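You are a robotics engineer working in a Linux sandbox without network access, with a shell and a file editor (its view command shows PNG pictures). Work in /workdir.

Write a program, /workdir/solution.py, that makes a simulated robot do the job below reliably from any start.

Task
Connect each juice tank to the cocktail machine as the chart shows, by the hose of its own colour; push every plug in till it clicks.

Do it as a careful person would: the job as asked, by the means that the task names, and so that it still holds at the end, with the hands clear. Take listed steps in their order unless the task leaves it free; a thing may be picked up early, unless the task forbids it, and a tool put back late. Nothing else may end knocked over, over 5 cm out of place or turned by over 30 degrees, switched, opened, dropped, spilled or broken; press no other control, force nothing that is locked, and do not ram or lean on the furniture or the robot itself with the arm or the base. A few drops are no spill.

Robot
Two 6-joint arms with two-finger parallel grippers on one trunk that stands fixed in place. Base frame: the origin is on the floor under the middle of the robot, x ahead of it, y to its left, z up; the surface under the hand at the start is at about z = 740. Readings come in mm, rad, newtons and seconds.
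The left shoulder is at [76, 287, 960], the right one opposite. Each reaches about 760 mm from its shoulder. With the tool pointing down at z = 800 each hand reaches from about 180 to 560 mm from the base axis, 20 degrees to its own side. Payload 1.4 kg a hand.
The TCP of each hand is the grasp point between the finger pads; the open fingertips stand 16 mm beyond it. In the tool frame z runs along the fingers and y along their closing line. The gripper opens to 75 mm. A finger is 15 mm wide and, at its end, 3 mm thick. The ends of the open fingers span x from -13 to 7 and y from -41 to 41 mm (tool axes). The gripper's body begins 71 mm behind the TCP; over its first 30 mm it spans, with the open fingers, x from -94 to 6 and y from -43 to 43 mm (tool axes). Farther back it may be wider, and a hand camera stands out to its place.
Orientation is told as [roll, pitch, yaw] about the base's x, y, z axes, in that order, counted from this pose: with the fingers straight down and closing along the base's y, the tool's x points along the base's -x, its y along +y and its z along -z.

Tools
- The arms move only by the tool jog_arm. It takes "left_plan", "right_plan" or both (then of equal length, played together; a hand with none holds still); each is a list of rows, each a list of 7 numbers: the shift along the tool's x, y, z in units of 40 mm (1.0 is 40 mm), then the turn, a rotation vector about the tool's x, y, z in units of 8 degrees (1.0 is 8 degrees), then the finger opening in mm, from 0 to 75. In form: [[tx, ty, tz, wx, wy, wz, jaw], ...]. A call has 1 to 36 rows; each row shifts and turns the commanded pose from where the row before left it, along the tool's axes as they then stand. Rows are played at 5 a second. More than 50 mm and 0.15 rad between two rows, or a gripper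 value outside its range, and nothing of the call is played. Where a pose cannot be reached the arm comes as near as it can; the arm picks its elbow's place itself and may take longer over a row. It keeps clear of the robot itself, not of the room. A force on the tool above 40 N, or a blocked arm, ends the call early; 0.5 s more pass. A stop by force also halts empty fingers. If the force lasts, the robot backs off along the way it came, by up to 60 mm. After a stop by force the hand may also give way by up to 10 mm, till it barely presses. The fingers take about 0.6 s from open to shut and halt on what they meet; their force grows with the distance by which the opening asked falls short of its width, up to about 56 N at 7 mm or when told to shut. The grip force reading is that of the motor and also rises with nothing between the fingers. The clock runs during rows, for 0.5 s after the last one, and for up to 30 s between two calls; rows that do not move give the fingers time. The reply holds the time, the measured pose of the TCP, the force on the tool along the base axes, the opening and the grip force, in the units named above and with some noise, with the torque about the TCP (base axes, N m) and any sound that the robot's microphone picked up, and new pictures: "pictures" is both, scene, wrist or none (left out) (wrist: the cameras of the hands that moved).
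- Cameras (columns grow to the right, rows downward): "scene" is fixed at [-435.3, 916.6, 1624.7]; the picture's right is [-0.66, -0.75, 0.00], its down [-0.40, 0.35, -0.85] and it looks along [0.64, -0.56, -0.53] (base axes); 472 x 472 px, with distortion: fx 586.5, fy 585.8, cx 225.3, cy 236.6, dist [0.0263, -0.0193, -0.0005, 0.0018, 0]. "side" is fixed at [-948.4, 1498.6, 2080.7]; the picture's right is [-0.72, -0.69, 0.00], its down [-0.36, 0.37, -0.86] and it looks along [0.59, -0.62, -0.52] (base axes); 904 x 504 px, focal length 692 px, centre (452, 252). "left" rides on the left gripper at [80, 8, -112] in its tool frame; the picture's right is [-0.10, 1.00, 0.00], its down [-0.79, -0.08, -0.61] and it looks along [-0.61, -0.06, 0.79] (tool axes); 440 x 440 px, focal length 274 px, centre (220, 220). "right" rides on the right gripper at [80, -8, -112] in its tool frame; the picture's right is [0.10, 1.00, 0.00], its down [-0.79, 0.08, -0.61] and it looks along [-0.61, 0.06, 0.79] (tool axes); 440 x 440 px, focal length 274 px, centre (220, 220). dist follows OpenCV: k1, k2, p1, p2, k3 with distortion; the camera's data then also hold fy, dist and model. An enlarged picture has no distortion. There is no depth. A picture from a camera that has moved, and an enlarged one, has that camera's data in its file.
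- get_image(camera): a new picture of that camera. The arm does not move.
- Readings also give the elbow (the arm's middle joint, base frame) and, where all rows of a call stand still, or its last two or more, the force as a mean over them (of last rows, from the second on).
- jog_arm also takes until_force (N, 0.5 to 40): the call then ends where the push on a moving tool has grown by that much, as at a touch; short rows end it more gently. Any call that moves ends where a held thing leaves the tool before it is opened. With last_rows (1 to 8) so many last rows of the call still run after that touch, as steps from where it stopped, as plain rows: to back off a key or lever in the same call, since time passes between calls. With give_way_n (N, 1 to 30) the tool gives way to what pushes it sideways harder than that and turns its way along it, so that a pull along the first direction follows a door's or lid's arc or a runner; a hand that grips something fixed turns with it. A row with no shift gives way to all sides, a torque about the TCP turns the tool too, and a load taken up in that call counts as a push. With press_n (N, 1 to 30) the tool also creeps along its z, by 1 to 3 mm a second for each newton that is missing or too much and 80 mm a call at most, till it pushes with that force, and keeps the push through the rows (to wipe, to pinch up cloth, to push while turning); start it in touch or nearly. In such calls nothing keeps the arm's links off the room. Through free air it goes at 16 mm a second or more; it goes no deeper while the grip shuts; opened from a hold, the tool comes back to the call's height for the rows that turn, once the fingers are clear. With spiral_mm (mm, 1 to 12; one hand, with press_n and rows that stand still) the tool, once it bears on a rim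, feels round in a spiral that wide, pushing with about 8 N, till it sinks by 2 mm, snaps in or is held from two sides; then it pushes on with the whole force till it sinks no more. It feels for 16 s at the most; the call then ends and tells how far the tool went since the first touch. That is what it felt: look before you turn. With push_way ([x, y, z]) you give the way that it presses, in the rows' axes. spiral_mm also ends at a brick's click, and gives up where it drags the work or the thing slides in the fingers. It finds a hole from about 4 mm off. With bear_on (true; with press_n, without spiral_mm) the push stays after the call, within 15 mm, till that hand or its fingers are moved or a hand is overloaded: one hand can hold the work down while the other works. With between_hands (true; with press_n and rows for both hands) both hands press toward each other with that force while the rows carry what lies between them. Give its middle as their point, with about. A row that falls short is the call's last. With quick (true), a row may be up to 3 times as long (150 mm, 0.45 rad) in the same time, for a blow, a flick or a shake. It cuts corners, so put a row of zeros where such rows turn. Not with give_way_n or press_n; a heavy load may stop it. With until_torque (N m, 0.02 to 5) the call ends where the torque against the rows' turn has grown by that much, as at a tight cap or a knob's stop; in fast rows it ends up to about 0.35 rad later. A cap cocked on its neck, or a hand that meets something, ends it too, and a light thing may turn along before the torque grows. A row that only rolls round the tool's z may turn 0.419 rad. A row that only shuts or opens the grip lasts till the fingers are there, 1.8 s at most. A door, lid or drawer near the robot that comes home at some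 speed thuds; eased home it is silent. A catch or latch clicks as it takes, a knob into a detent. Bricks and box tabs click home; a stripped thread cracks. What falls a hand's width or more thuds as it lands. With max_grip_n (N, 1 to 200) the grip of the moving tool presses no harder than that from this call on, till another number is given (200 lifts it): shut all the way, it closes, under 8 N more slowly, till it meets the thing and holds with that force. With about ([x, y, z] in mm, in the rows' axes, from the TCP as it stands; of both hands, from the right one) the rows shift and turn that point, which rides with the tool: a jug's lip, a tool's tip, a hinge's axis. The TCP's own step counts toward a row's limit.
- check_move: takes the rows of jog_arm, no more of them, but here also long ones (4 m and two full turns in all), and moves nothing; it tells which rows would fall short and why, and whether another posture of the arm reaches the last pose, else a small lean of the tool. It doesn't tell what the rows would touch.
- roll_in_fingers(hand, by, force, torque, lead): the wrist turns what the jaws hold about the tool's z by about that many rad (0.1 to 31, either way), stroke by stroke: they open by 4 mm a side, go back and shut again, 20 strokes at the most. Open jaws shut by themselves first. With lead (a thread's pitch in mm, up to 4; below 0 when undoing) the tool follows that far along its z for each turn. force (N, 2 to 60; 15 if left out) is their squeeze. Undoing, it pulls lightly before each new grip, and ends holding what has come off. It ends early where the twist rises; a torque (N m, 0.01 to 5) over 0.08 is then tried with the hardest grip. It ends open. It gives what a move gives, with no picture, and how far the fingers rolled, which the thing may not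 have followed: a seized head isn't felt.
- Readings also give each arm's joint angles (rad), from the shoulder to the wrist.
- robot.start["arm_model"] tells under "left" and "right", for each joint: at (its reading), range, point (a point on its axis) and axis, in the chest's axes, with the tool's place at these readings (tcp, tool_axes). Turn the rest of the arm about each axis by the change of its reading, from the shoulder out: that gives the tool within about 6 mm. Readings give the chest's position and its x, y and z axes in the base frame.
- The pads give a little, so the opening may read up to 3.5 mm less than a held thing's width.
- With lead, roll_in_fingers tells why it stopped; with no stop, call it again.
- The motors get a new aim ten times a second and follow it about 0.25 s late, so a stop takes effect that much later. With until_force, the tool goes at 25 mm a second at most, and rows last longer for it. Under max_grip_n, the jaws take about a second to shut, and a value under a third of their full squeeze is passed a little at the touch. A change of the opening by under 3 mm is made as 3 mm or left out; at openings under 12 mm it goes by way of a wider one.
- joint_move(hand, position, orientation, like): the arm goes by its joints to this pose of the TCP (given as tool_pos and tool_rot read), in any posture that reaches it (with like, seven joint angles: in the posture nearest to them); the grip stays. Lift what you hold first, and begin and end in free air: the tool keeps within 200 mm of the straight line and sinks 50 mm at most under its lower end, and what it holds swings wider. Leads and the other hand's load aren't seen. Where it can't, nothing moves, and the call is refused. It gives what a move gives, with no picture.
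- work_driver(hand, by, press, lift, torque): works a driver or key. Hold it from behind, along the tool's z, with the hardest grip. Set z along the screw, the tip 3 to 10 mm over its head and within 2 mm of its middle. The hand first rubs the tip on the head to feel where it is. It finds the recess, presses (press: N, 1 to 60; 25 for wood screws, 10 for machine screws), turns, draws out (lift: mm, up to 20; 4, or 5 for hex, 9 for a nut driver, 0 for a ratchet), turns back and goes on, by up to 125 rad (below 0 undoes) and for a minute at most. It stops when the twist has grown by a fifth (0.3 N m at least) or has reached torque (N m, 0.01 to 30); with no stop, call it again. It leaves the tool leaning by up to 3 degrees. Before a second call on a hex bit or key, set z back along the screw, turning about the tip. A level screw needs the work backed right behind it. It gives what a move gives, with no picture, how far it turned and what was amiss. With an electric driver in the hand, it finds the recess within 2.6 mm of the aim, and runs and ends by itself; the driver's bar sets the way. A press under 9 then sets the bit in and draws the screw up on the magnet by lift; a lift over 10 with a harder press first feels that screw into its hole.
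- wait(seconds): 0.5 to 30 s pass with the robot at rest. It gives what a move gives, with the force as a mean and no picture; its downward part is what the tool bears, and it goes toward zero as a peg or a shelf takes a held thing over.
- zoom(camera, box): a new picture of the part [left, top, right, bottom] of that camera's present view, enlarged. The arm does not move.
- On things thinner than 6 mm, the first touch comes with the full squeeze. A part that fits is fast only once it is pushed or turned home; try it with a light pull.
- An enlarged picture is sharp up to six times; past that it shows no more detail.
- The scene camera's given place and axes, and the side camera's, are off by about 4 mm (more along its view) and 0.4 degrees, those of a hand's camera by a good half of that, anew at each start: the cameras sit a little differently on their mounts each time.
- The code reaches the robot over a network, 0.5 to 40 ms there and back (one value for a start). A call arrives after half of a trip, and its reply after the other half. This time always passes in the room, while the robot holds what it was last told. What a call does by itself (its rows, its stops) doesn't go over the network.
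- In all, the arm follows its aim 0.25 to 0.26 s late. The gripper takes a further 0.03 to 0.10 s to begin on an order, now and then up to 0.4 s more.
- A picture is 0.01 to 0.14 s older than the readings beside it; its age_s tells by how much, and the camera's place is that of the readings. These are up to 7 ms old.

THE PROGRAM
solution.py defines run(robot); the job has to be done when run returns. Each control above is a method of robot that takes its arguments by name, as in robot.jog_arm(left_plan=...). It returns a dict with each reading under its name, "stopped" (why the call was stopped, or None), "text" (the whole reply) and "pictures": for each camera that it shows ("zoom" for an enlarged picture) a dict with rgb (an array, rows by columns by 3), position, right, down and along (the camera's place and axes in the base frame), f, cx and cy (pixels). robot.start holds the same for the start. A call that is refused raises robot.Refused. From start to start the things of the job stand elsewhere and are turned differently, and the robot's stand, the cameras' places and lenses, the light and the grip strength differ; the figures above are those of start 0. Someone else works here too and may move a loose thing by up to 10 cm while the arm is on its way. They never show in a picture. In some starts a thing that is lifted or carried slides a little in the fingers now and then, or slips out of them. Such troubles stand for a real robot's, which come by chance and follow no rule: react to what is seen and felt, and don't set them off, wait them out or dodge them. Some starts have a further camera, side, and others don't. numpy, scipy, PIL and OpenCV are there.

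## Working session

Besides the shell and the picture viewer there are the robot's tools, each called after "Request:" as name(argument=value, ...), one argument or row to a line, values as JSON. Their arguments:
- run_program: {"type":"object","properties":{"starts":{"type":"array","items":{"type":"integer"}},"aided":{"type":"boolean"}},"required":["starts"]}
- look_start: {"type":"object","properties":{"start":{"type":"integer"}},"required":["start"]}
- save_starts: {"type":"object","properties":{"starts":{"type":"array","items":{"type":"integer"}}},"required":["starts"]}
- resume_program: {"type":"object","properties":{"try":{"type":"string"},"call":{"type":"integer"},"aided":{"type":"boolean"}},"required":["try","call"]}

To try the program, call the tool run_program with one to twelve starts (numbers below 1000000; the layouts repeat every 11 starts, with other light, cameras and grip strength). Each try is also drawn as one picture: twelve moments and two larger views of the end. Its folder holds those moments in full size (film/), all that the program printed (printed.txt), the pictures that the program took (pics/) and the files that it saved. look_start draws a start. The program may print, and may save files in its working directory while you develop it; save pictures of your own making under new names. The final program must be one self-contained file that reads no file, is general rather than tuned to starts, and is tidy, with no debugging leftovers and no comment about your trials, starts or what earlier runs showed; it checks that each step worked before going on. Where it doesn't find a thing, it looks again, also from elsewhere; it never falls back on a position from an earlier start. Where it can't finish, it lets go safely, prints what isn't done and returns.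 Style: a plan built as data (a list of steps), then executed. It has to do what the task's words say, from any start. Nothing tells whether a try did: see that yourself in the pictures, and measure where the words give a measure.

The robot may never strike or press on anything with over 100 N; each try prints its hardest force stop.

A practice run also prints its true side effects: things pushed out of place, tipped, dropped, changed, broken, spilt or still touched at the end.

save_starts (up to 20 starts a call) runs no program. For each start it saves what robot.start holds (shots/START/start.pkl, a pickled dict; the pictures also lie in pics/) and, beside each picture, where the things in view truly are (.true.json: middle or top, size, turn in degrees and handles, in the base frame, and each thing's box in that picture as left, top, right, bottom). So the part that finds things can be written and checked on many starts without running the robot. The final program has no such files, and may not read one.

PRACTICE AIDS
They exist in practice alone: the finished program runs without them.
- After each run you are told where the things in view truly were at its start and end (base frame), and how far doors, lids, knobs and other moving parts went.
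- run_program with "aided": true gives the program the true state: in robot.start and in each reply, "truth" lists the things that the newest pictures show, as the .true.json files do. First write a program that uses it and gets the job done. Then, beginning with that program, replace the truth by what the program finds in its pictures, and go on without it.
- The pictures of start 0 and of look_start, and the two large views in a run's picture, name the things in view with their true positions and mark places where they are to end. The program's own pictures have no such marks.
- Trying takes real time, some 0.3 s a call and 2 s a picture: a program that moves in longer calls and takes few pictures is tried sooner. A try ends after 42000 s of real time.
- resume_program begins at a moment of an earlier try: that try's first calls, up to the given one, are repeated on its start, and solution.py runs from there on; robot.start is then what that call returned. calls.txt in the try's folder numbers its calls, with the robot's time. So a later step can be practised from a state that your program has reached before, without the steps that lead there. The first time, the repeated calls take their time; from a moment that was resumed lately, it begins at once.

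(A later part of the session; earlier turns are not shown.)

View /workdir/tmp/a.png

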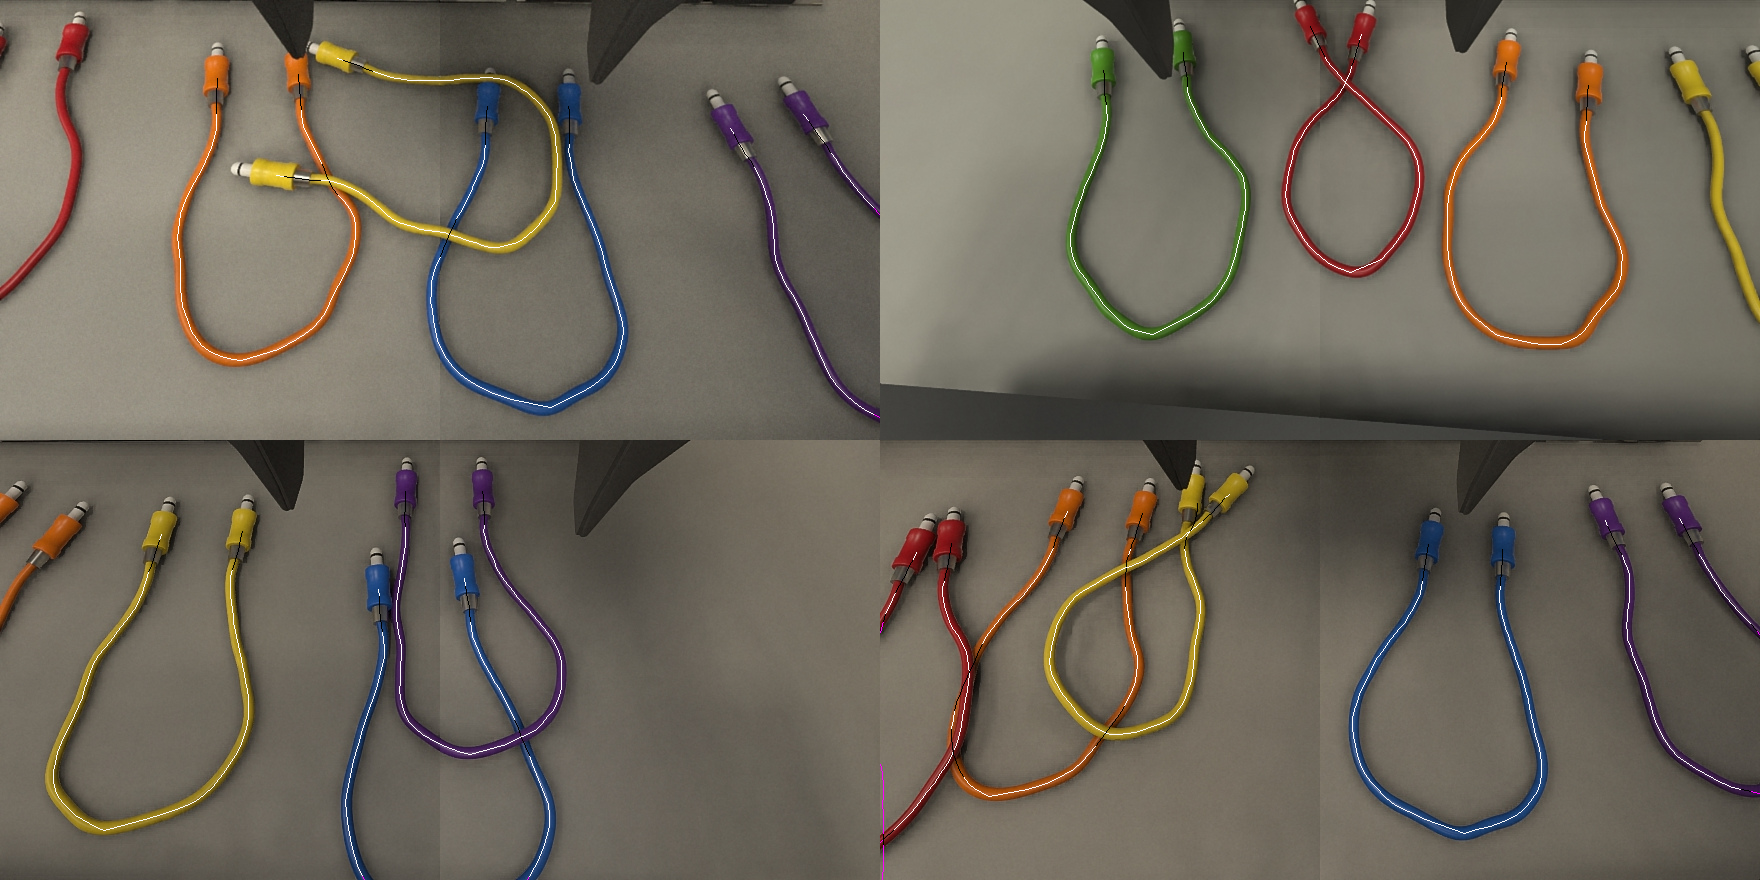

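```bash
cd /workdir && wc -l src/*.py && cat src/01_head.py src/02_geom.py src/03_view.py
```

```text
   76 src/01_head.py
   69 src/02_geom.py
  122 src/03_view.py
  101 src/04_machine.py
  128 src/05_plugs.py
   81 src/05b_hoses.py
   81 src/06_chart.py
  378 src/07_arm.py
  486 src/08_job.py
   36 src/dbg.py
 1558 total
"""Connect each juice tank to the cocktail machine as the chart shows.

All places are told in the machine's frame, in mm: its origin lies on the table under the middle
of the row of ports, x points into the machine, y to the left, z up. Each arm learns how its
readings relate to that frame by watching the machine's front with its hand camera.
"""
from collections import namedtuple
from contextlib import contextmanager, suppress
from itertools import product

import cv2
import numpy as np
from scipy.ndimage import median_filter, minimum_filter
from scipy.optimize import linear_sum_assignment
from scipy.spatial.transform import Rotation

# The machine. Sockets 0-2 and 9-11 are the tanks', 3-8 are the ports 1 to 6.
SOCKET_Y = np.array([350, 270, 190, 112.5, 67.5, 22.5, -22.5, -67.5, -112.5, -190, -270, -350])
SOCKET_Z = 40.0
SOCKETS = np.c_[np.zeros(12), SOCKET_Y, np.full(12, SOCKET_Z)]
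IS_PORT = np.abs(SOCKET_Y) < 150
RING_RADIUS = np.where(IS_PORT, 11.0, 12.2)
PANEL_TOP, PANEL_BOTTOM, PANEL_HALF = 76.4, 6.4, 138.2
HUES = {"green": 96, "red": 357, "orange": 25, "yellow": 51, "blue": 218, "purple": 270}

# A plug. Its frame lies in the middle of its coloured body, with x toward the nose.
BODY_RADIUS, WAIST_RADIUS, BODY_HALF, NOSE_END, CRIMP_END = 8.5, 7.6, 14.0, 28.0, -24.0

HOSE_LENGTH, PACE = 435.0, 5.0  # from plug to plug, and the steps in which it is followed
UNSEEN = 0.35  # what a hidden piece of hose counts, where one that shows counts 1

# The hand, in the tool's frame.
FINGERTIP = np.array([6.0, 2.6, 16.0])  # the corner nearest the table; y counts from the pad
HAND_CORNERS = np.array([(x, sign * y, z) for sign in (1, -1) for x, y, z in
                         [(-13, 18, 16), (-94, 43, -71), (-94, 60, -101), (6, 60, -71)]])
PITCH = 46.0  # tilt of the fingers at which the hand clears the tanks and its camera the table
PINCH = np.array([0.0, 0.0, 12.0])  # where the pads hold a plug
TOOL_DOWN = np.diag([-1.0, 1.0, -1.0])
OPEN, WIDE = 27.0, 75.0

# The arm's six moving joints.
JOINTS = [0, 1, 3, 4, 5, 6]
FRICTION = np.array([0.010, 0.013, 0.018, 0.019, 0.015, 0.012])  # rad by which each one trails
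STIFFNESS = np.array([80, 80, 80, 10, 10, 10]) * 1000.0  # N mm per rad
MOST_LEAD = 0.46  # rad; a joint that trails much more than this counts as blocked

# Poses of the left hand as (position, yaw, pitch); the right hand's are their mirror images.
PARKED = ((-150, 340, 240), 0, 20)
LEARNING_POSES = [((-130, 150, 210), 0, 42), ((-150, 120, 170), 0, 0), ((-110, 300, 150), -10, 25),
                  ((-120, 200, 100), -30, 45), ((-140, 330, 140), 0, 0), ((-160, 230, 180), 0, 0)]
CHART_POSES = [((-60, 330, 380), 5, 58), ((-90, 290, 400), 10, 55), ((-90, 250, 400), -12, 55),
               ((-90, 400, 400), 20, 50)]

# Handling.
SEARCH = [(0, 0), (60, 0), (0, -140), (0, 140), (70, -140), (70, 140), (30, -280), (30, 280)]  # back, aside
BY_BODY = [(-2.5, PITCH), (-2.5, 25.0), (-2.5, 0.0)]  # where along a plug to pinch, at what pitch
BY_HOSE = [(-45.0, PITCH), (-45.0, 0.0)]
SURE = 0.6  # from here on a sighting counts as a plug
NEAREST, ROOM = 30.0, 40.0  # the least and the ample distance from a loose plug to the next hose
LANE = 75.0  # the width that a loose hose takes up
TRAIL = 130.0  # how far apart a springy hose lets its plugs lie
FARTHEST = 480.0  # how far from the middle plugs may be laid
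CARRY_HEIGHT = 75.0
SEEKING = np.array([(0, 0), (0, 1.4), (1.6, 0.4), (-1.6, 0.4), (0, -1.6)])  # off the socket in y and z
PUSHES = [  # the gap aimed at, the force forward and down (N), the joints' greatest lead (rad)
    (6, 8, 0, MOST_LEAD), (1, 15, 1, MOST_LEAD), (1, 26, 3, MOST_LEAD), (1, 36, 5, 0.7), (1, 42, 8, 0.8)]

Plug = namedtuple("Plug", "colour pose sure view")  # a sighting; sure goes from 0 to 1
Hose = namedtuple("Hose", "colour course level")  # at a crossing, the higher level is on top
Grip = namedtuple("Grip", "along pitch back swing jaw")  # back and swing: the hand's yaw off the plug's


class Trouble(Exception):
    """A step did not work."""


# ---------------------------------------------------------------- geometry

def frame(position=(0, 0, 0), axes=None):
    matrix = np.eye(4)
    matrix[:3, 3] = position
    if axes is not None:
        matrix[:3, :3] = axes
    return matrix


def turn(vector):
    return cv2.Rodrigues(np.asarray(vector, float))[0]


def twist(step):
    """The frame of a shift (step[:3]) and a rotation vector (step[3:])."""
    return frame(step[:3], turn(step[3:]))


def untwist(matrix):
    return np.r_[matrix[:3, 3], Rotation.from_matrix(matrix[:3, :3]).as_rotvec()]


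def between(a, b):
    """The twist that leads from frame a to frame b, in a's axes."""
    return untwist(np.linalg.inv(a) @ b)


def carry(matrix, points):
    return np.asarray(points) @ matrix[:3, :3].T + matrix[:3, 3]


def shifted(pose, x=0.0, y=0.0, z=0.0):
    return frame((x, y, z)) @ pose


def unit(vectors):
    return vectors / (np.linalg.norm(vectors, axis=-1, keepdims=True) + 1e-12)


def heading(yaw, rise=0.0):
    """Axes whose x is turned left by yaw and raised by rise (degrees)."""
    return turn([0, 0, np.radians(yaw)]) @ turn([0, -np.radians(rise), 0])


def yaw_of(pose):
    return np.degrees(np.arctan2(pose[1, 0], pose[0, 0]))


def hand_pose(position, yaw, pitch):
    """The tool with its fingers swung forward from straight down by pitch, then turned by yaw."""
    return frame(position, heading(yaw, pitch) @ TOOL_DOWN)


def hand_angles(pose):
    """The yaw and pitch of a pose of the tool."""
    return np.degrees([np.arctan2(-pose[0, 1], pose[1, 1]), np.arctan2(-pose[2, 0], -pose[2, 2])])


def spread(shift, degrees):
    """A covariance of twists from their standard deviations."""
    return np.diag(np.r_[np.ones(3) * shift, np.radians(np.ones(3) * degrees)] ** 2)


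def slopes(function, x, step=1e-5):
    value = function(x)
    return value, np.stack([(function(x + d) - value) / step for d in np.eye(len(x)) * step], -1)


# ---------------------------------------------------------------- pictures

def sample(image, pixels):
    flat = np.asarray(pixels, np.float32).reshape(-1, 2)
    padded = np.pad(flat, ((0, -len(flat) % 64 + 64), (0, 0))).reshape(-1, 64, 2)
    values = cv2.remap(image, padded, None, cv2.INTER_LINEAR, borderMode=cv2.BORDER_REPLICATE)
    return values.ravel()[:len(flat)].reshape(np.shape(pixels)[:-1])


def grey_point(rgb):
    """The picture's own colour for grey things."""
    pixels = rgb[::3, ::3].reshape(-1, 3).astype(np.float32)
    top = pixels.max(1)
    plain = pixels[(top - pixels.min(1) < 0.27 * top) & (top < 250)]
    return np.median(plain[plain.max(1) >= np.percentile(plain.max(1), 50)], axis=0)


class View:
    """A white-balanced picture (1 is the table's brightness) and the camera's pose."""

    def __init__(self, picture, white=None, pose=None):
        self.white = grey_point(picture["rgb"]) if white is None else white
        rgb = (picture["rgb"] / self.white).astype(np.float32)
        self.raw = picture["rgb"]  # DBG
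        self.grey = rgb.min(2)
        self.chroma = rgb.max(2) - self.grey
        hsv = cv2.cvtColor(rgb, cv2.COLOR_RGB2HSV)
        self.hue = hsv[..., 0]
        self.coloured = (hsv[..., 1] > 0.42) & (self.chroma > 0.14)
        self.layers = {"grey": self.grey, "chroma": self.chroma}
        self.f = picture["f"]
        self.centre = np.array([picture["cx"], picture["cy"]]) - 0.5
        self.size = np.array(rgb.shape[1::-1])
        self.hidden = np.zeros(rgb.shape[:2], np.float32)
        self.pose = pose

    def layer(self, name):
        """How strongly each pixel shows this: "grey", "chroma" or the name of a colour."""
        if name not in self.layers:
            self.layers[name] = self.chroma * np.exp(-(self.hue_gap(name) / 18) ** 4)
        return self.layers[name]

    def hue_gap(self, colour):
        return np.abs((self.hue - HUES[colour] + 180) % 360 - 180)

    def mask(self, colour):
        return self.coloured & (self.hue_gap(colour) < 13 + 7 * (HUES[colour] in range(90, 300)))

    def pixels(self, points):
        """Where points, given in the camera's axes, appear."""
        return self.f * points[..., :2] / np.maximum(points[..., 2:], 5.0) + self.centre

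    def project(self, points):
        return self.pixels(carry(np.linalg.inv(self.pose), points))

    def rays(self, pixels):
        flat = (np.asarray(pixels) - self.centre) / self.f
        return unit(np.concatenate([flat, np.ones_like(flat[..., :1])], -1))

    def at_height(self, pixels, z):
        rays = self.rays(pixels) @ self.pose[:3, :3].T
        reach = (z - self.pose[2, 3]) / np.minimum(rays[..., 2:], -0.02)
        return self.pose[:3, 3] + rays * reach

    def shows(self, pixels, margin=3):
        inside = ((pixels > margin) & (pixels < self.size - 1 - margin)).all(-1)
        return inside & (sample(self.hidden, pixels) < 0.5)

    def hide(self, corners):
        """Marks the convex thing with these corners (camera axes) as blocking the view."""
        hull = cv2.convexHull(self.pixels(corners).clip(-9000, 9000).astype(np.int32))
        cv2.fillConvexPoly(self.hidden, hull, 1.0)

    def edges(self, name, pixels, normals, reach):
        """Along each normal: the offset of the steepest fall of a layer, and its height."""
        steps = np.arange(-reach - 1, reach + 1.01, 0.5)
        profile = sample(self.layer(name), pixels[:, None] + steps[:, None] * normals[:, None])
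        fall, steps = profile[:, :-4] - profile[:, 4:], steps[2:-2]
        best = (fall * (1 - 0.4 * (steps / reach) ** 2)).argmax(1)
        height = fall[np.arange(len(best)), best]
        near = np.abs(steps - steps[best, None]) < 1.6
        weight = np.clip(fall - 0.5 * height[:, None], 0, None) * near
        return (weight @ steps) / (weight.sum(1) + 1e-9), height


def fit_outline(view, place, outline, covariance, reaches, start=None, noise=0.5):
    """Moves a model till its outline lies on the picture's edges.

    place(x) is the model's frame in the camera's axes, with x scattered about zero by covariance.
    outline(eye) gives points, tangents, the side on which the layer falls, and the layers' names.
    Returns x, the information that the picture gave about it, which points show and which fit.
    """
    prior = np.linalg.inv(covariance)
    x = np.zeros(len(prior)) if start is None else np.array(start, float)
    for reach in reaches:
        model = place(x)
        points, tangents, sides, names = outline(np.linalg.inv(model)[:3, 3])
        pixels, ahead, aside = (view.pixels(carry(model, points + 0.1 * d))
                                for d in (0, tangents, sides))
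        normals = unit((ahead - pixels) @ [[0, -1], [1, 0]])
        normals *= np.sign(((aside - pixels) * normals).sum(1))[:, None]
        shown = view.shows(pixels) & (carry(model, points)[:, 2] > 30)
        offsets, heights = np.zeros((2, len(points)))
        for name in set(names[shown]):
            part = shown & (names == name)
            offsets[part], heights[part] = view.edges(name, pixels[part], normals[part], reach)
        found = heights > 0.07
        targets = pixels + offsets[:, None] * normals
        gaps, jacobian = slopes(
            lambda y: ((view.pixels(carry(place(y), points)) - targets) * normals).sum(1), x)
        step = np.zeros(len(x))
        for slack in np.geomspace(reach / 2, max(reach / 8, noise), 6):
            left = gaps + jacobian @ step
            weight = found / (1 + (left / slack) ** 2) ** 2 / (2 * noise) ** 2
            information = jacobian.T @ (jacobian * weight[:, None])
            step = -np.linalg.solve(information + prior, jacobian.T @ (weight * gaps) + prior @ x)
        x = x + step
    fits = found & (np.abs(gaps + jacobian @ step) < 2 * noise)
    view.marks = getattr(view, "marks", []) + [(view.pixels(carry(place(x), points))[shown], fits[shown])]  # DBG
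    return x, information, shown, fits
```

```bash
cd /workdir && cat src/08_job.py
```

```text
# ---------------------------------------------------------------- where plugs and hands go

def seated(socket, gap=0.0):
    """The frame of a plug that is in this socket, or this far from being home."""
    return frame(SOCKETS[socket] - (BODY_HALF + gap) * AHEAD)


def grasp_pose(plug, along, yaw, pitch):
    """The hand with its fingertips beside a plug's axis and just over what the plug lies on."""
    pose = hand_pose((0, 0, 0), yaw, pitch)
    x, y, _ = carry(plug, along * AHEAD) - carry(pose, PINCH)
    height = max(plug[2, 3] - 8.0, 1.0) if along > -BODY_HALF else 0.5
    return shifted(pose, x, y, height - carry(pose, FINGERTIP)[2])


def grips(plug, styles):
    """Ways to take a plug, the best first."""
    own = yaw_of(plug)
    for along, pitch in styles:
        for back in [0] + [np.copysign(180, own)] * (pitch == 0):
            for swing in dict.fromkeys(-np.clip(own - back, -most, most) for most in (0, 15, 30)):
                yield Grip(along, pitch, back, swing, OPEN + 0.6 * abs(swing))


def take_hold(plug, grip):
    """The hand's pose for a grip, and the plug's frame in the tool's once the fingers are shut."""
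    yaw, rise = yaw_of(plug) - grip.back, np.degrees(np.arcsin(plug[2, 0]))
    pitch = grip.pitch + (np.clip(rise, -25, 8) if grip.pitch == PITCH and abs(rise) > 4 else 0)
    held = np.linalg.inv(grasp_pose(plug, grip.along, yaw, pitch)) @ plug
    return grasp_pose(plug, grip.along, yaw + grip.swing, pitch), held


def axis_points(plugs, tail=CRIMP_END):
    along = np.outer(np.arange(tail, NOSE_END, 6), AHEAD)
    return np.vstack([np.zeros((0, 3))] + [carry(plug, along) for plug in plugs])


def beside_neighbours(hand, jaw, plug, others):
    """The hand's pose, moved sideways so that a finger comes down between two close plugs."""
    points = carry(np.linalg.inv(plug), axis_points(others))
    aside = points[(np.abs(points[:, 0] + 6) < 14) & (np.abs(points[:, 1]) > 10), 1]
    span = jaw + FINGERTIP[1]
    left, right = (min(np.r_[span, sign * aside[sign * aside > 0]]) / 2 for sign in (1, -1))
    return shifted(hand, *plug[:3, 1] * np.clip(left - right, -5.5, 5.5))


def free_spot(plug, y, others):
    """A place for a plug at about this y, apart from the other plugs."""
    taken, wish = axis_points(others, -60), np.array([np.clip(plug[0, 3], -95, -55), y])

    def cost(spot):
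        distances = np.linalg.norm(axis_points([spot])[:, None] - taken, axis=2)
        return 0.2 * np.linalg.norm(spot[:2, 3] - wish) - distances.min(initial=30)

    return min((frame((x, y + np.copysign(more, y - plug[1, 3]), BODY_RADIUS))
                for x in range(-55, -110, -10) for more in range(0, 60, 6)), key=cost)


def clears_plugs(hand, jaw, sockets):
    """Whether the open fingers can come down to this pose beside the plugs in these sockets."""
    x, y, _ = carry(hand, [(x, side * (jaw / 2 + 4), z) for x, z in [(-13, 16), (-15, -10), (7, -20)]
                           for side in (-1, -0.5, 0, 0.5, 1)]).T
    return not any(((x > -42) & (np.abs(y - SOCKET_Y[socket]) < 11)).any() for socket in sockets)


def covered(plug, colours):
    """Whether a hose of these colours hangs where it would get between the fingers."""
    window = [(along - z, across, z) for z in (12, 22, 32) for along in (-5, 5, 15)
              for across in range(-12, 13, 2)]
    pixels = plug.view.project(carry(plug.pose, window))
    shares = [sample(plug.view.mask(colour).astype(np.float32), pixels).mean()
              for colour in set(colours) - {plug.colour}]
    print("  cover", round(sum(shares), 2))  # DBG
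    return sum(shares) > 0.08


def upright(held):
    """A held plug's frame, rolled about its axis so that the fingers close level."""
    x = held[:3, 0]
    y = unit([0, 1, 0] - x * x[1]) * np.sign(held[1, 1])
    return frame(held[:3, 3], np.c_[x, y, np.cross(x, y)])


def sides_for(y):
    """The two arms' sides, the nearer one first."""
    return ["left", "right"] if y > 0 else ["right", "left"]


# ---------------------------------------------------------------- the job

class Job:
    """The two arms, and what is known of the machine and the hoses."""

    def __init__(self, robot):
        self.arms = {side: Arm(robot, side) for side in ("left", "right")}
        self.active = None
        self.views = []  # pictures of the bare machine
        self.links = {}  # colour: (port's socket, tank's socket)
        self.plugged = {}  # socket: colour
        self.clicked = set()
        self.last_seen = {}  # colour: y

    # -------- moving and looking

    def use(self, side):
        """The arm of this side; the other one makes room."""
        arm = self.arms[side]
        if arm is not self.active:
            self.park("left" if side == "right" else "right")
            self.active = arm
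            arm.relax()
        return arm

    def look(self, arm, held=None):
        plugs = [seated(socket) for socket in self.plugged]
        return arm.look(plugs if held is None else plugs + [arm.pose @ held])

    def scan(self, y, back=0.0):
        """Looks down at the table; returns the view and the loose plugs in it."""
        arm = self.use(self.active.side if abs(y) < 30 else sides_for(y)[0])
        arm.rise()
        arm.jaw = WIDE
        arm.move(arm.mirrored((-90 - back, np.clip(arm.sign * y, 20, 500), 160), 0, 0))
        view = self.look(arm)
        seen = [plug for colour in HUES for plug in find_plugs(view, colour)]
        for colour in HUES:
            places = [plug.pose[1, 3] for plug in seen if plug.colour == colour and plug.sure > SURE]
            if places:
                self.last_seen[colour] = np.mean(places)
        print("  scan", round(y), view.located, [(p.colour[0], *p.pose[:2, 3].round().astype(int).tolist(), round(yaw_of(p.pose)), round(float(p.sure), 1)) for p in seen])  # DBG
        return view, seen

    def gap(self, colour, socket):
        """Looks how far the plug in a socket is from being home; None if there is none."""
        view, home = self.scan(SOCKET_Y[socket])[0], seated(socket)[:3, 3]
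        close = self.active.zoom(view, home, 3)
        marks = plug_marks(close, home, AHEAD, np.arange(-13, 0, 2), (-4, 0, 4), 0)
        share = sample(close.mask(colour).astype(np.float32), marks).mean()
        if share < (0.15 if socket in self.clicked else 0.5):
            self.plugged.pop(socket, None)
            self.clicked.discard(socket)
            return None
        self.plugged[socket] = colour
        plug, fit = fit_plug(close, colour, [seated(socket, gap) for gap in (2, 8)],
                             (4, 0.8, 0.5, 1.5, 1.5), (24, 12, 6, 3), ("flanks", "rear"))
        print("  gap", socket, round(share, 2), plug[:3, 3] - home, round(fit, 2), socket in self.clicked)  # DBG
        return home[0] - plug[0, 3]

    def find(self, colour):
        """The loose ends of a hose, the port's first, and the frames of all plugs around."""
        port, tank = SOCKET_Y[list(self.links[colour])]
        wanted = 2 - list(self.plugged.values()).count(colour)
        near, seen = self.last_seen.get(colour, 1.7 * tank - np.copysign(250, tank)), []
        for back, aside in SEARCH:
            found, seen = seen + self.scan(near + aside, back)[1], []
            for plug in sorted(found, key=lambda plug: -plug.sure):
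                if all(np.linalg.norm(plug.pose[:3, 3] - other.pose[:3, 3]) > 13 for other in seen):
                    seen.append(plug)
            ends = [plug for plug in seen if plug.colour == colour and plug.sure > SURE][:wanted]
            if len(ends) == wanted:
                break
        ends = ends or [plug for plug in seen if plug.colour == colour][:1]
        if not ends:
            raise Trouble(f"no loose {colour} plug is to be seen")
        way = sum(end.pose[:3, 0] for end in ends)
        ends.sort(key=lambda end: (tank - port) * np.cross(way, carry(end.pose, -100 * AHEAD))[2])
        return ends, [plug.pose for plug in seen]

    # -------- handling a plug

    def can_take(self, arm, hand, grip, *onward):
        return clears_plugs(hand, grip.jaw, self.plugged) and \
            arm.reaches(shifted(hand, z=100), shifted(hand, x=-8, z=45), hand, *onward)

    def pick(self, arm, plug, around, grip):
        """Looks closely at a plug, which may hang in the air, and takes it; returns how it is held."""
        hand = take_hold(plug.pose, grip)[0]
        arm.jaw = WIDE
        arm.move(shifted(hand, z=100), shifted(hand, z=55))
        sight = plug.view.pose[:3, 3] - plug.pose[:3, 3]
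        guesses = [shifted(plug.pose, *sight * lift / sight[2]) @ frame(axes=heading(0, rise))
                   for lift in range(0, 50, 6) for rise in (0, -20, 20)]
        view = self.look(arm)
        pose, fit = fit_plug(view, plug.colour, guesses, (3, 3, 2, 6, 6), (8, 4, 2.5, 2))
        print("  hover", pose[:3, 3], round(yaw_of(pose)), round(np.degrees(pose[2, 0])), round(fit, 2), view.located, *np.round(grip))  # DBG
        if fit < 0.4:
            raise Trouble(f"the {plug.colour} plug isn't where it was seen")
        hand, held = take_hold(pose, grip)
        if grip.along > -BODY_HALF:
            hand = beside_neighbours(hand, grip.jaw, pose, [p for p in around if p is not plug.pose])
        return arm.grasp(hand, held, grip)

    def shift(self, plug, around, y, styles=BY_BODY + BY_HOSE):
        """Lays a plug at about this y, as nearly facing the machine as can be."""
        spot = free_spot(plug.pose, y, [pose for pose in around if pose is not plug.pose])
        yaw = yaw_of(plug.pose)
        print("  shift", plug.colour, plug.pose[:2, 3].round(), round(yaw), "to", spot[:2, 3].round())  # DBG
        goals = [spot @ frame(axes=heading(yaw - np.clip(yaw, -most, most))) for most in (180, 90, 45)]
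        for side in sides_for(plug.pose[1, 3] + y):
            arm = self.use(side)
            for goal, grip in product(goals, grips(plug.pose, styles)):
                hand, held = take_hold(plug.pose, grip)
                down = goal @ np.linalg.inv(upright(held))
                if self.can_take(arm, hand, grip, shifted(down, z=20), down):
                    held = self.pick(arm, plug, around, grip)
                    arm.lift(held, 30)
                    arm.lay(held, goal)
                    return
        raise Trouble(f"the {plug.colour} plug lies out of reach")

    def sweep(self, plug):
        """Pushes a plug out from under a hose, with the shut fingers, to where there is room."""
        x, y, _ = carry(plug.pose, min(-BODY_HALF, -55 - plug.pose[0, 3]) * AHEAD)
        taken = SOCKET_Y[list(self.plugged)]
        tethers = [SOCKET_Y[socket] for socket, own in self.plugged.items() if own == plug.colour]
        tank = SOCKET_Y[self.links[plug.colour][1]]

        def cost(way):
            goal = plug.pose[1, 3] + way
            strain = sum(max(abs(goal - tether) - TRAIL - 30, 0) for tether in tethers)
            return strain + 0.2 * abs(way) + 0.1 * abs(goal - tank) - np.abs(taken - goal).min(initial=ROOM)

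        way = min([sign * way for sign in (1, -1) for way in range(15, 70, 5)], key=cost)
        print("  sweep", plug.colour, plug.pose[:2, 3].round(), way)  # DBG
        start = grasp_pose(frame((x, y - np.copysign(20, way), BODY_RADIUS)), 0, 0, PITCH)
        arm = self.use(sides_for(y)[0])
        arm.jaw = 0.0
        arm.move(shifted(start, z=100), shifted(start, z=50))
        arm.move(start, shifted(start, y=way + np.copysign(10, way)), step=8)
        show("  swept", arm)  # DBG
        arm.rise()

    def fetch(self, colour, socket, attempt):
        """Puts a loose plug into a socket, or first lays it better if that can't be done."""
        ends, around = self.find(colour)
        plug = ends[0 if IS_PORT[socket] else -1]
        y, home = plug.pose[1, 3], seated(socket, 20)
        if attempt % 3 < 2 and covered(plug, self.plugged.values()):
            return self.sweep(plug)
        if attempt % 4 == 3:
            return self.shift(plug, around, y, BY_HOSE + BY_BODY)
        for side in sides_for(y + home[1, 3]):
            arm = self.use(side)
            for grip in grips(plug.pose, BY_BODY[:1]):
                hand, held = take_hold(plug.pose, grip)
                if self.can_take(arm, hand, grip, shifted(hand, z=60), home @ np.linalg.inv(upright(held))):
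                    return self.insert(arm, colour, socket, self.pick(arm, plug, around, grip))
        return self.shift(plug, around, y)

    def measure(self, arm, colour, held):
        """The frame of the held plug in the tool's, as the camera shows it now."""
        view = self.look(arm, held)
        expected = arm.pose @ held
        close = arm.zoom(view, expected[:3, 3], 3)
        guesses = [expected @ frame((0, 0, z), heading(0, rise))
                   for z in (0, 4, -4) for rise in (0, -14, 14)]
        plug, fit = fit_plug(close, colour, guesses, (3, 2, 3, 6, 2), (24, 12, 6, 3), ("front", "rear"))
        held = upright(np.linalg.inv(arm.pose) @ plug)
        along, _, above = carry(np.linalg.inv(held), PINCH)
        pitch = hand_angles(np.linalg.inv(held))[1]
        print("  held", between(expected, plug)[[0, 1, 2, 4, 5]] * [1, 1, 1, 57, 57], round(fit, 2), view.located, np.array([along, above, pitch]))  # DBG
        if fit < 0.5 or not (-14 < along < 4 and above < 7.5 and 35 < pitch < 62):
            raise Trouble(f"the {colour} plug doesn't sit well in the fingers")
        return held

    def insert(self, arm, colour, socket, held):
        """Lifts the held plug, brings it to a socket and pushes it in."""
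        slack = np.sign(SOCKET_Y[list(self.links[colour])].mean() - SOCKET_Y[socket])
        outward = np.sign(SOCKET_Y[socket] - 300 * arm.sign)

        def hand(gap, y=0.0, z=0.0):
            return shifted(seated(socket, gap), 0, y, z) @ np.linalg.inv(upright(held))

        arm.lift(held, CARRY_HEIGHT)
        self.last_seen[colour] = SOCKET_Y[socket] + slack * 120
        try:
            for offset in SEEKING:
                y, z = offset + np.median(arm.offsets, axis=0)
                arm.move(hand(36, 38 * slack, 28), step=20)
                held = self.measure(arm, colour, held)
                arm.move(hand(34, 7 * outward, 24), hand(34, 7 * outward), step=15)
                self.look(arm, held)
                arm.glide(hand(19, y, z), (-15, 7 * outward, 0), carry(held, NOSE), (2.5, 0.8, 0.9))
                arm.go_on(hand(12, y, z), 3)
                if self.press(arm, socket, held, hand(0, y, z)):
                    self.plugged[socket] = colour
                    arm.let_go()
                    return
                arm.move(hand(32, 0, 2), step=10)
            raise Trouble(f"the {colour} plug doesn't find its socket")
        except Trouble:
            if arm.reading("opening") > 8:
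                arm.lay(held, frame((-65, (arm.pose @ held)[1, 3], BODY_RADIUS)))
            raise

    def press(self, arm, socket, held, home):
        """Presses harder and harder till the plug clicks; tells whether its nose is in."""
        def nose():
            return carry(arm.pose @ held, NOSE) - SOCKETS[socket]

        show("  touch", arm, nose())  # DBG
        trim = 0.0
        for gap, forward, down, most in PUSHES:
            free = arm.push(shifted(home, -gap), carry(held, NOSE), (forward, 0, trim - down), most)
            show(f"  push {forward}", arm, nose(), arm.heard)  # DBG
            if "snap" in arm.heard or "click" in arm.heard:
                self.clicked.add(socket)
            if socket in self.clicked or nose()[0] < 3.5 or arm.reading("opening") < 8:
                break
            trim += 0.8 * (arm.force[2] - down) * free
        arm.steer([arm.joints], 40)
        arm.relax()
        show("  eased", arm, nose())  # DBG
        if socket in self.clicked:
            arm.offsets.append(nose()[1:].clip(-2.5, 2.5))
        return socket in self.clicked or nose()[0] > 5.5

    def press_again(self, colour, socket, gap):
        """Takes a plug that sticks out of its socket, and pushes it home."""
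        arm, plug = self.use(sides_for(SOCKET_Y[socket])[0]), seated(socket, gap)
        print("  press again", colour, gap)  # DBG
        self.clicked.discard(socket)
        grip = next(grips(plug, BY_BODY))
        hand, held = take_hold(plug, grip)
        arm.jaw = grip.jaw
        arm.move(shifted(hand, z=80), shifted(hand, z=45))
        self.look(arm)
        held = arm.grasp(hand, held, grip)
        self.press(arm, socket, held, shifted(arm.pose, gap))
        arm.let_go()

    # -------- the steps

    def learn(self, side):
        """Lets an arm learn where it stands, from several views of the machine."""
        arm, shots = self.use(side), []
        arm.rise()
        arm.jaw = WIDE
        for back in (0, 20, -15):
            for pose in LEARNING_POSES:
                arm.move(shifted(arm.mirrored(*pose), x=-back))
                shots.append((arm.photograph(), arm.joints))
            if arm.kinematics.find_mount([view for view, _ in shots], arm.reading("opening")):
                break
        arm.kinematics.forget()
        located = [view for view, joints in shots if arm.kinematics.correct(view, joints)]
        self.views += located
        if len(located) < 3:
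            raise Trouble(f"the {side} camera doesn't find the machine")

    def read_chart(self):
        tanks, figures = tank_sockets(self.views), port_figures(self.views)
        for side in self.arms:
            arm = self.use(side)
            for pose in CHART_POSES:
                arm.move(arm.mirrored(*pose))
                ports = chart_ports(arm.photograph(), figures)
                if ports:
                    self.links = {colour: (ports[colour], tanks[colour]) for colour in HUES}
                    return
        raise Trouble("the chart can't be read")

    def clear(self, colour, inner, outer=np.inf):
        """Sees to it that a hose's loose plugs lie this far out from the middle, on their tank's side."""
        sign = np.sign(SOCKET_Y[self.links[colour][1]])
        for _ in range(6):
            with self.retrying():
                ends, around = self.find(colour)
                first, last = (sign * end.pose[1, 3] for end in (ends[0], ends[-1]))
                behind = sign * carry(ends[0].pose, -100 * AHEAD)[1] + 20
                lack = inner - min(first, last, behind if len(ends) == 2 else first)
                if lack <= 0 and first <= outer:
                    return
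                goal = min(max(first + lack, inner) + 18, (inner + outer) / 2, FARTHEST - ROOM)
                if len(ends) == 2 and last < goal + 25:
                    self.shift(ends[1], around, sign * (goal + ROOM))
                else:
                    self.shift(ends[0], around, sign * goal)

    def connect(self, colour, socket):
        """Looks at a socket and does what it needs next, till its plug is seen to be home."""
        for attempt in range(10):
            with self.retrying():
                gap = self.gap(colour, socket)
                if gap is None:
                    self.fetch(colour, socket, attempt)
                elif gap < (3.0 if socket in self.clicked else 1.3):
                    return
                else:
                    self.press_again(colour, socket, gap)
        raise Trouble(f"the {colour} plug isn't home in its {'port' if IS_PORT[socket] else 'tank'}")

    def park(self, side):
        arm = self.arms[side]
        arm.relax()
        arm.rise()
        arm.jaw = WIDE
        arm.move(arm.mirrored(*PARKED))

    @contextmanager
    def retrying(self):
        """Lets go if an attempt fails, ready for the next one."""
        try:
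            yield
        except Trouble as trouble:
            print(f"Trying again: {trouble}.")
            self.active.let_go()


# ---------------------------------------------------------------- the plan

def hose_groups(links):
    """The hoses of each side from the inner tank outward, in groups that are connected together.

    Once a hose is in its port, its free end trails to about TRAIL from there. Where that is under
    the tank of the hose before it, that tank has to wait: such hoses form a group.
    """
    groups, tank_before = [], None
    for colour in sorted(links, key=lambda colour: (links[colour][1] > 5, abs(SOCKET_Y[links[colour][1]]))):
        port, tank = SOCKET_Y[list(links[colour])]
        if not groups or (tank_before - port) * np.sign(tank) < TRAIL:
            groups.append([])
        groups[-1].append(colour)
        tank_before = tank
    return groups


def hose_steps(job):
    """In each group the ports, then the tanks in reverse; loose plugs make way where a hose will run."""
    groups, steps, cleared = hose_groups(job.links), [], dict.fromkeys(HUES, 0.0)
    signs = {colour: np.sign(SOCKET_Y[tank]) for colour, (_, tank) in job.links.items()}

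    def make_way(colours, y):
        for lane, colour in reversed(list(enumerate(colours))):
            inner = signs[colour] * y + NEAREST + LANE * lane
            if signs[colour] * y > 0 and inner > cleared[colour]:
                cleared[colour] = inner
                steps.append((job.clear, colour, inner))

    def keep_between(colours, sockets):
        for colour in reversed(colours):
            edges = np.sort(np.r_[signs[colour] * SOCKET_Y[sockets], np.inf])
            reach = signs[colour] * SOCKET_Y[job.links[colour][0]] + TRAIL - NEAREST
            slot = np.searchsorted(edges, reach)
            steps.append((job.clear, colour, edges[slot - 1] + NEAREST, edges[slot] - NEAREST))

    def connect(colour, socket, later_groups):
        for group in [group for group in later_groups if signs[group[0]] * SOCKET_Y[socket] > 0][:1]:
            make_way(group, SOCKET_Y[socket])
        steps.append((job.connect, colour, socket))

    for number, group in enumerate(groups):
        ports = [job.links[colour][0] for colour in group]
        for i, colour in enumerate(group):
            keep_between(group[:i], ports[:i + 1])
            make_way(group[i + 1:], SOCKET_Y[ports[i]] + signs[colour] * TRAIL)
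            connect(colour, ports[i], groups[number + 1:])
        for colour in reversed(group):
            connect(colour, job.links[colour][1], groups[number + 1:])
    return steps


def execute(steps):
    """Does the steps in their order; returns what went wrong in them."""
    troubles = []
    for action, *arguments in steps:
        print("STEP", action.__name__, [a if isinstance(a, str) else round(float(min(a, 999))) for a in arguments], "call", action.__self__.arms["left"].robot._n)  # DBG
        try:
            action(*arguments)
        except Trouble as trouble:
            print("FAILED", trouble)  # DBG
            raise Abort  # DBG
            troubles.append(trouble)
    return troubles


def run(robot):
    job = Job(robot)
    troubles = execute([(job.learn, "right"), (job.learn, "left"), (job.read_chart,)])
    if job.links:
        execute(hose_steps(job))
        sockets = sorted((socket, colour) for colour, link in job.links.items() for socket in link)
        troubles = execute([(job.connect, colour, socket) for socket, colour in reversed(sockets)])
    troubles += execute([(job.park, side) for side in job.arms])
    for trouble in troubles:
        print(f"Not done: {trouble}.")
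```

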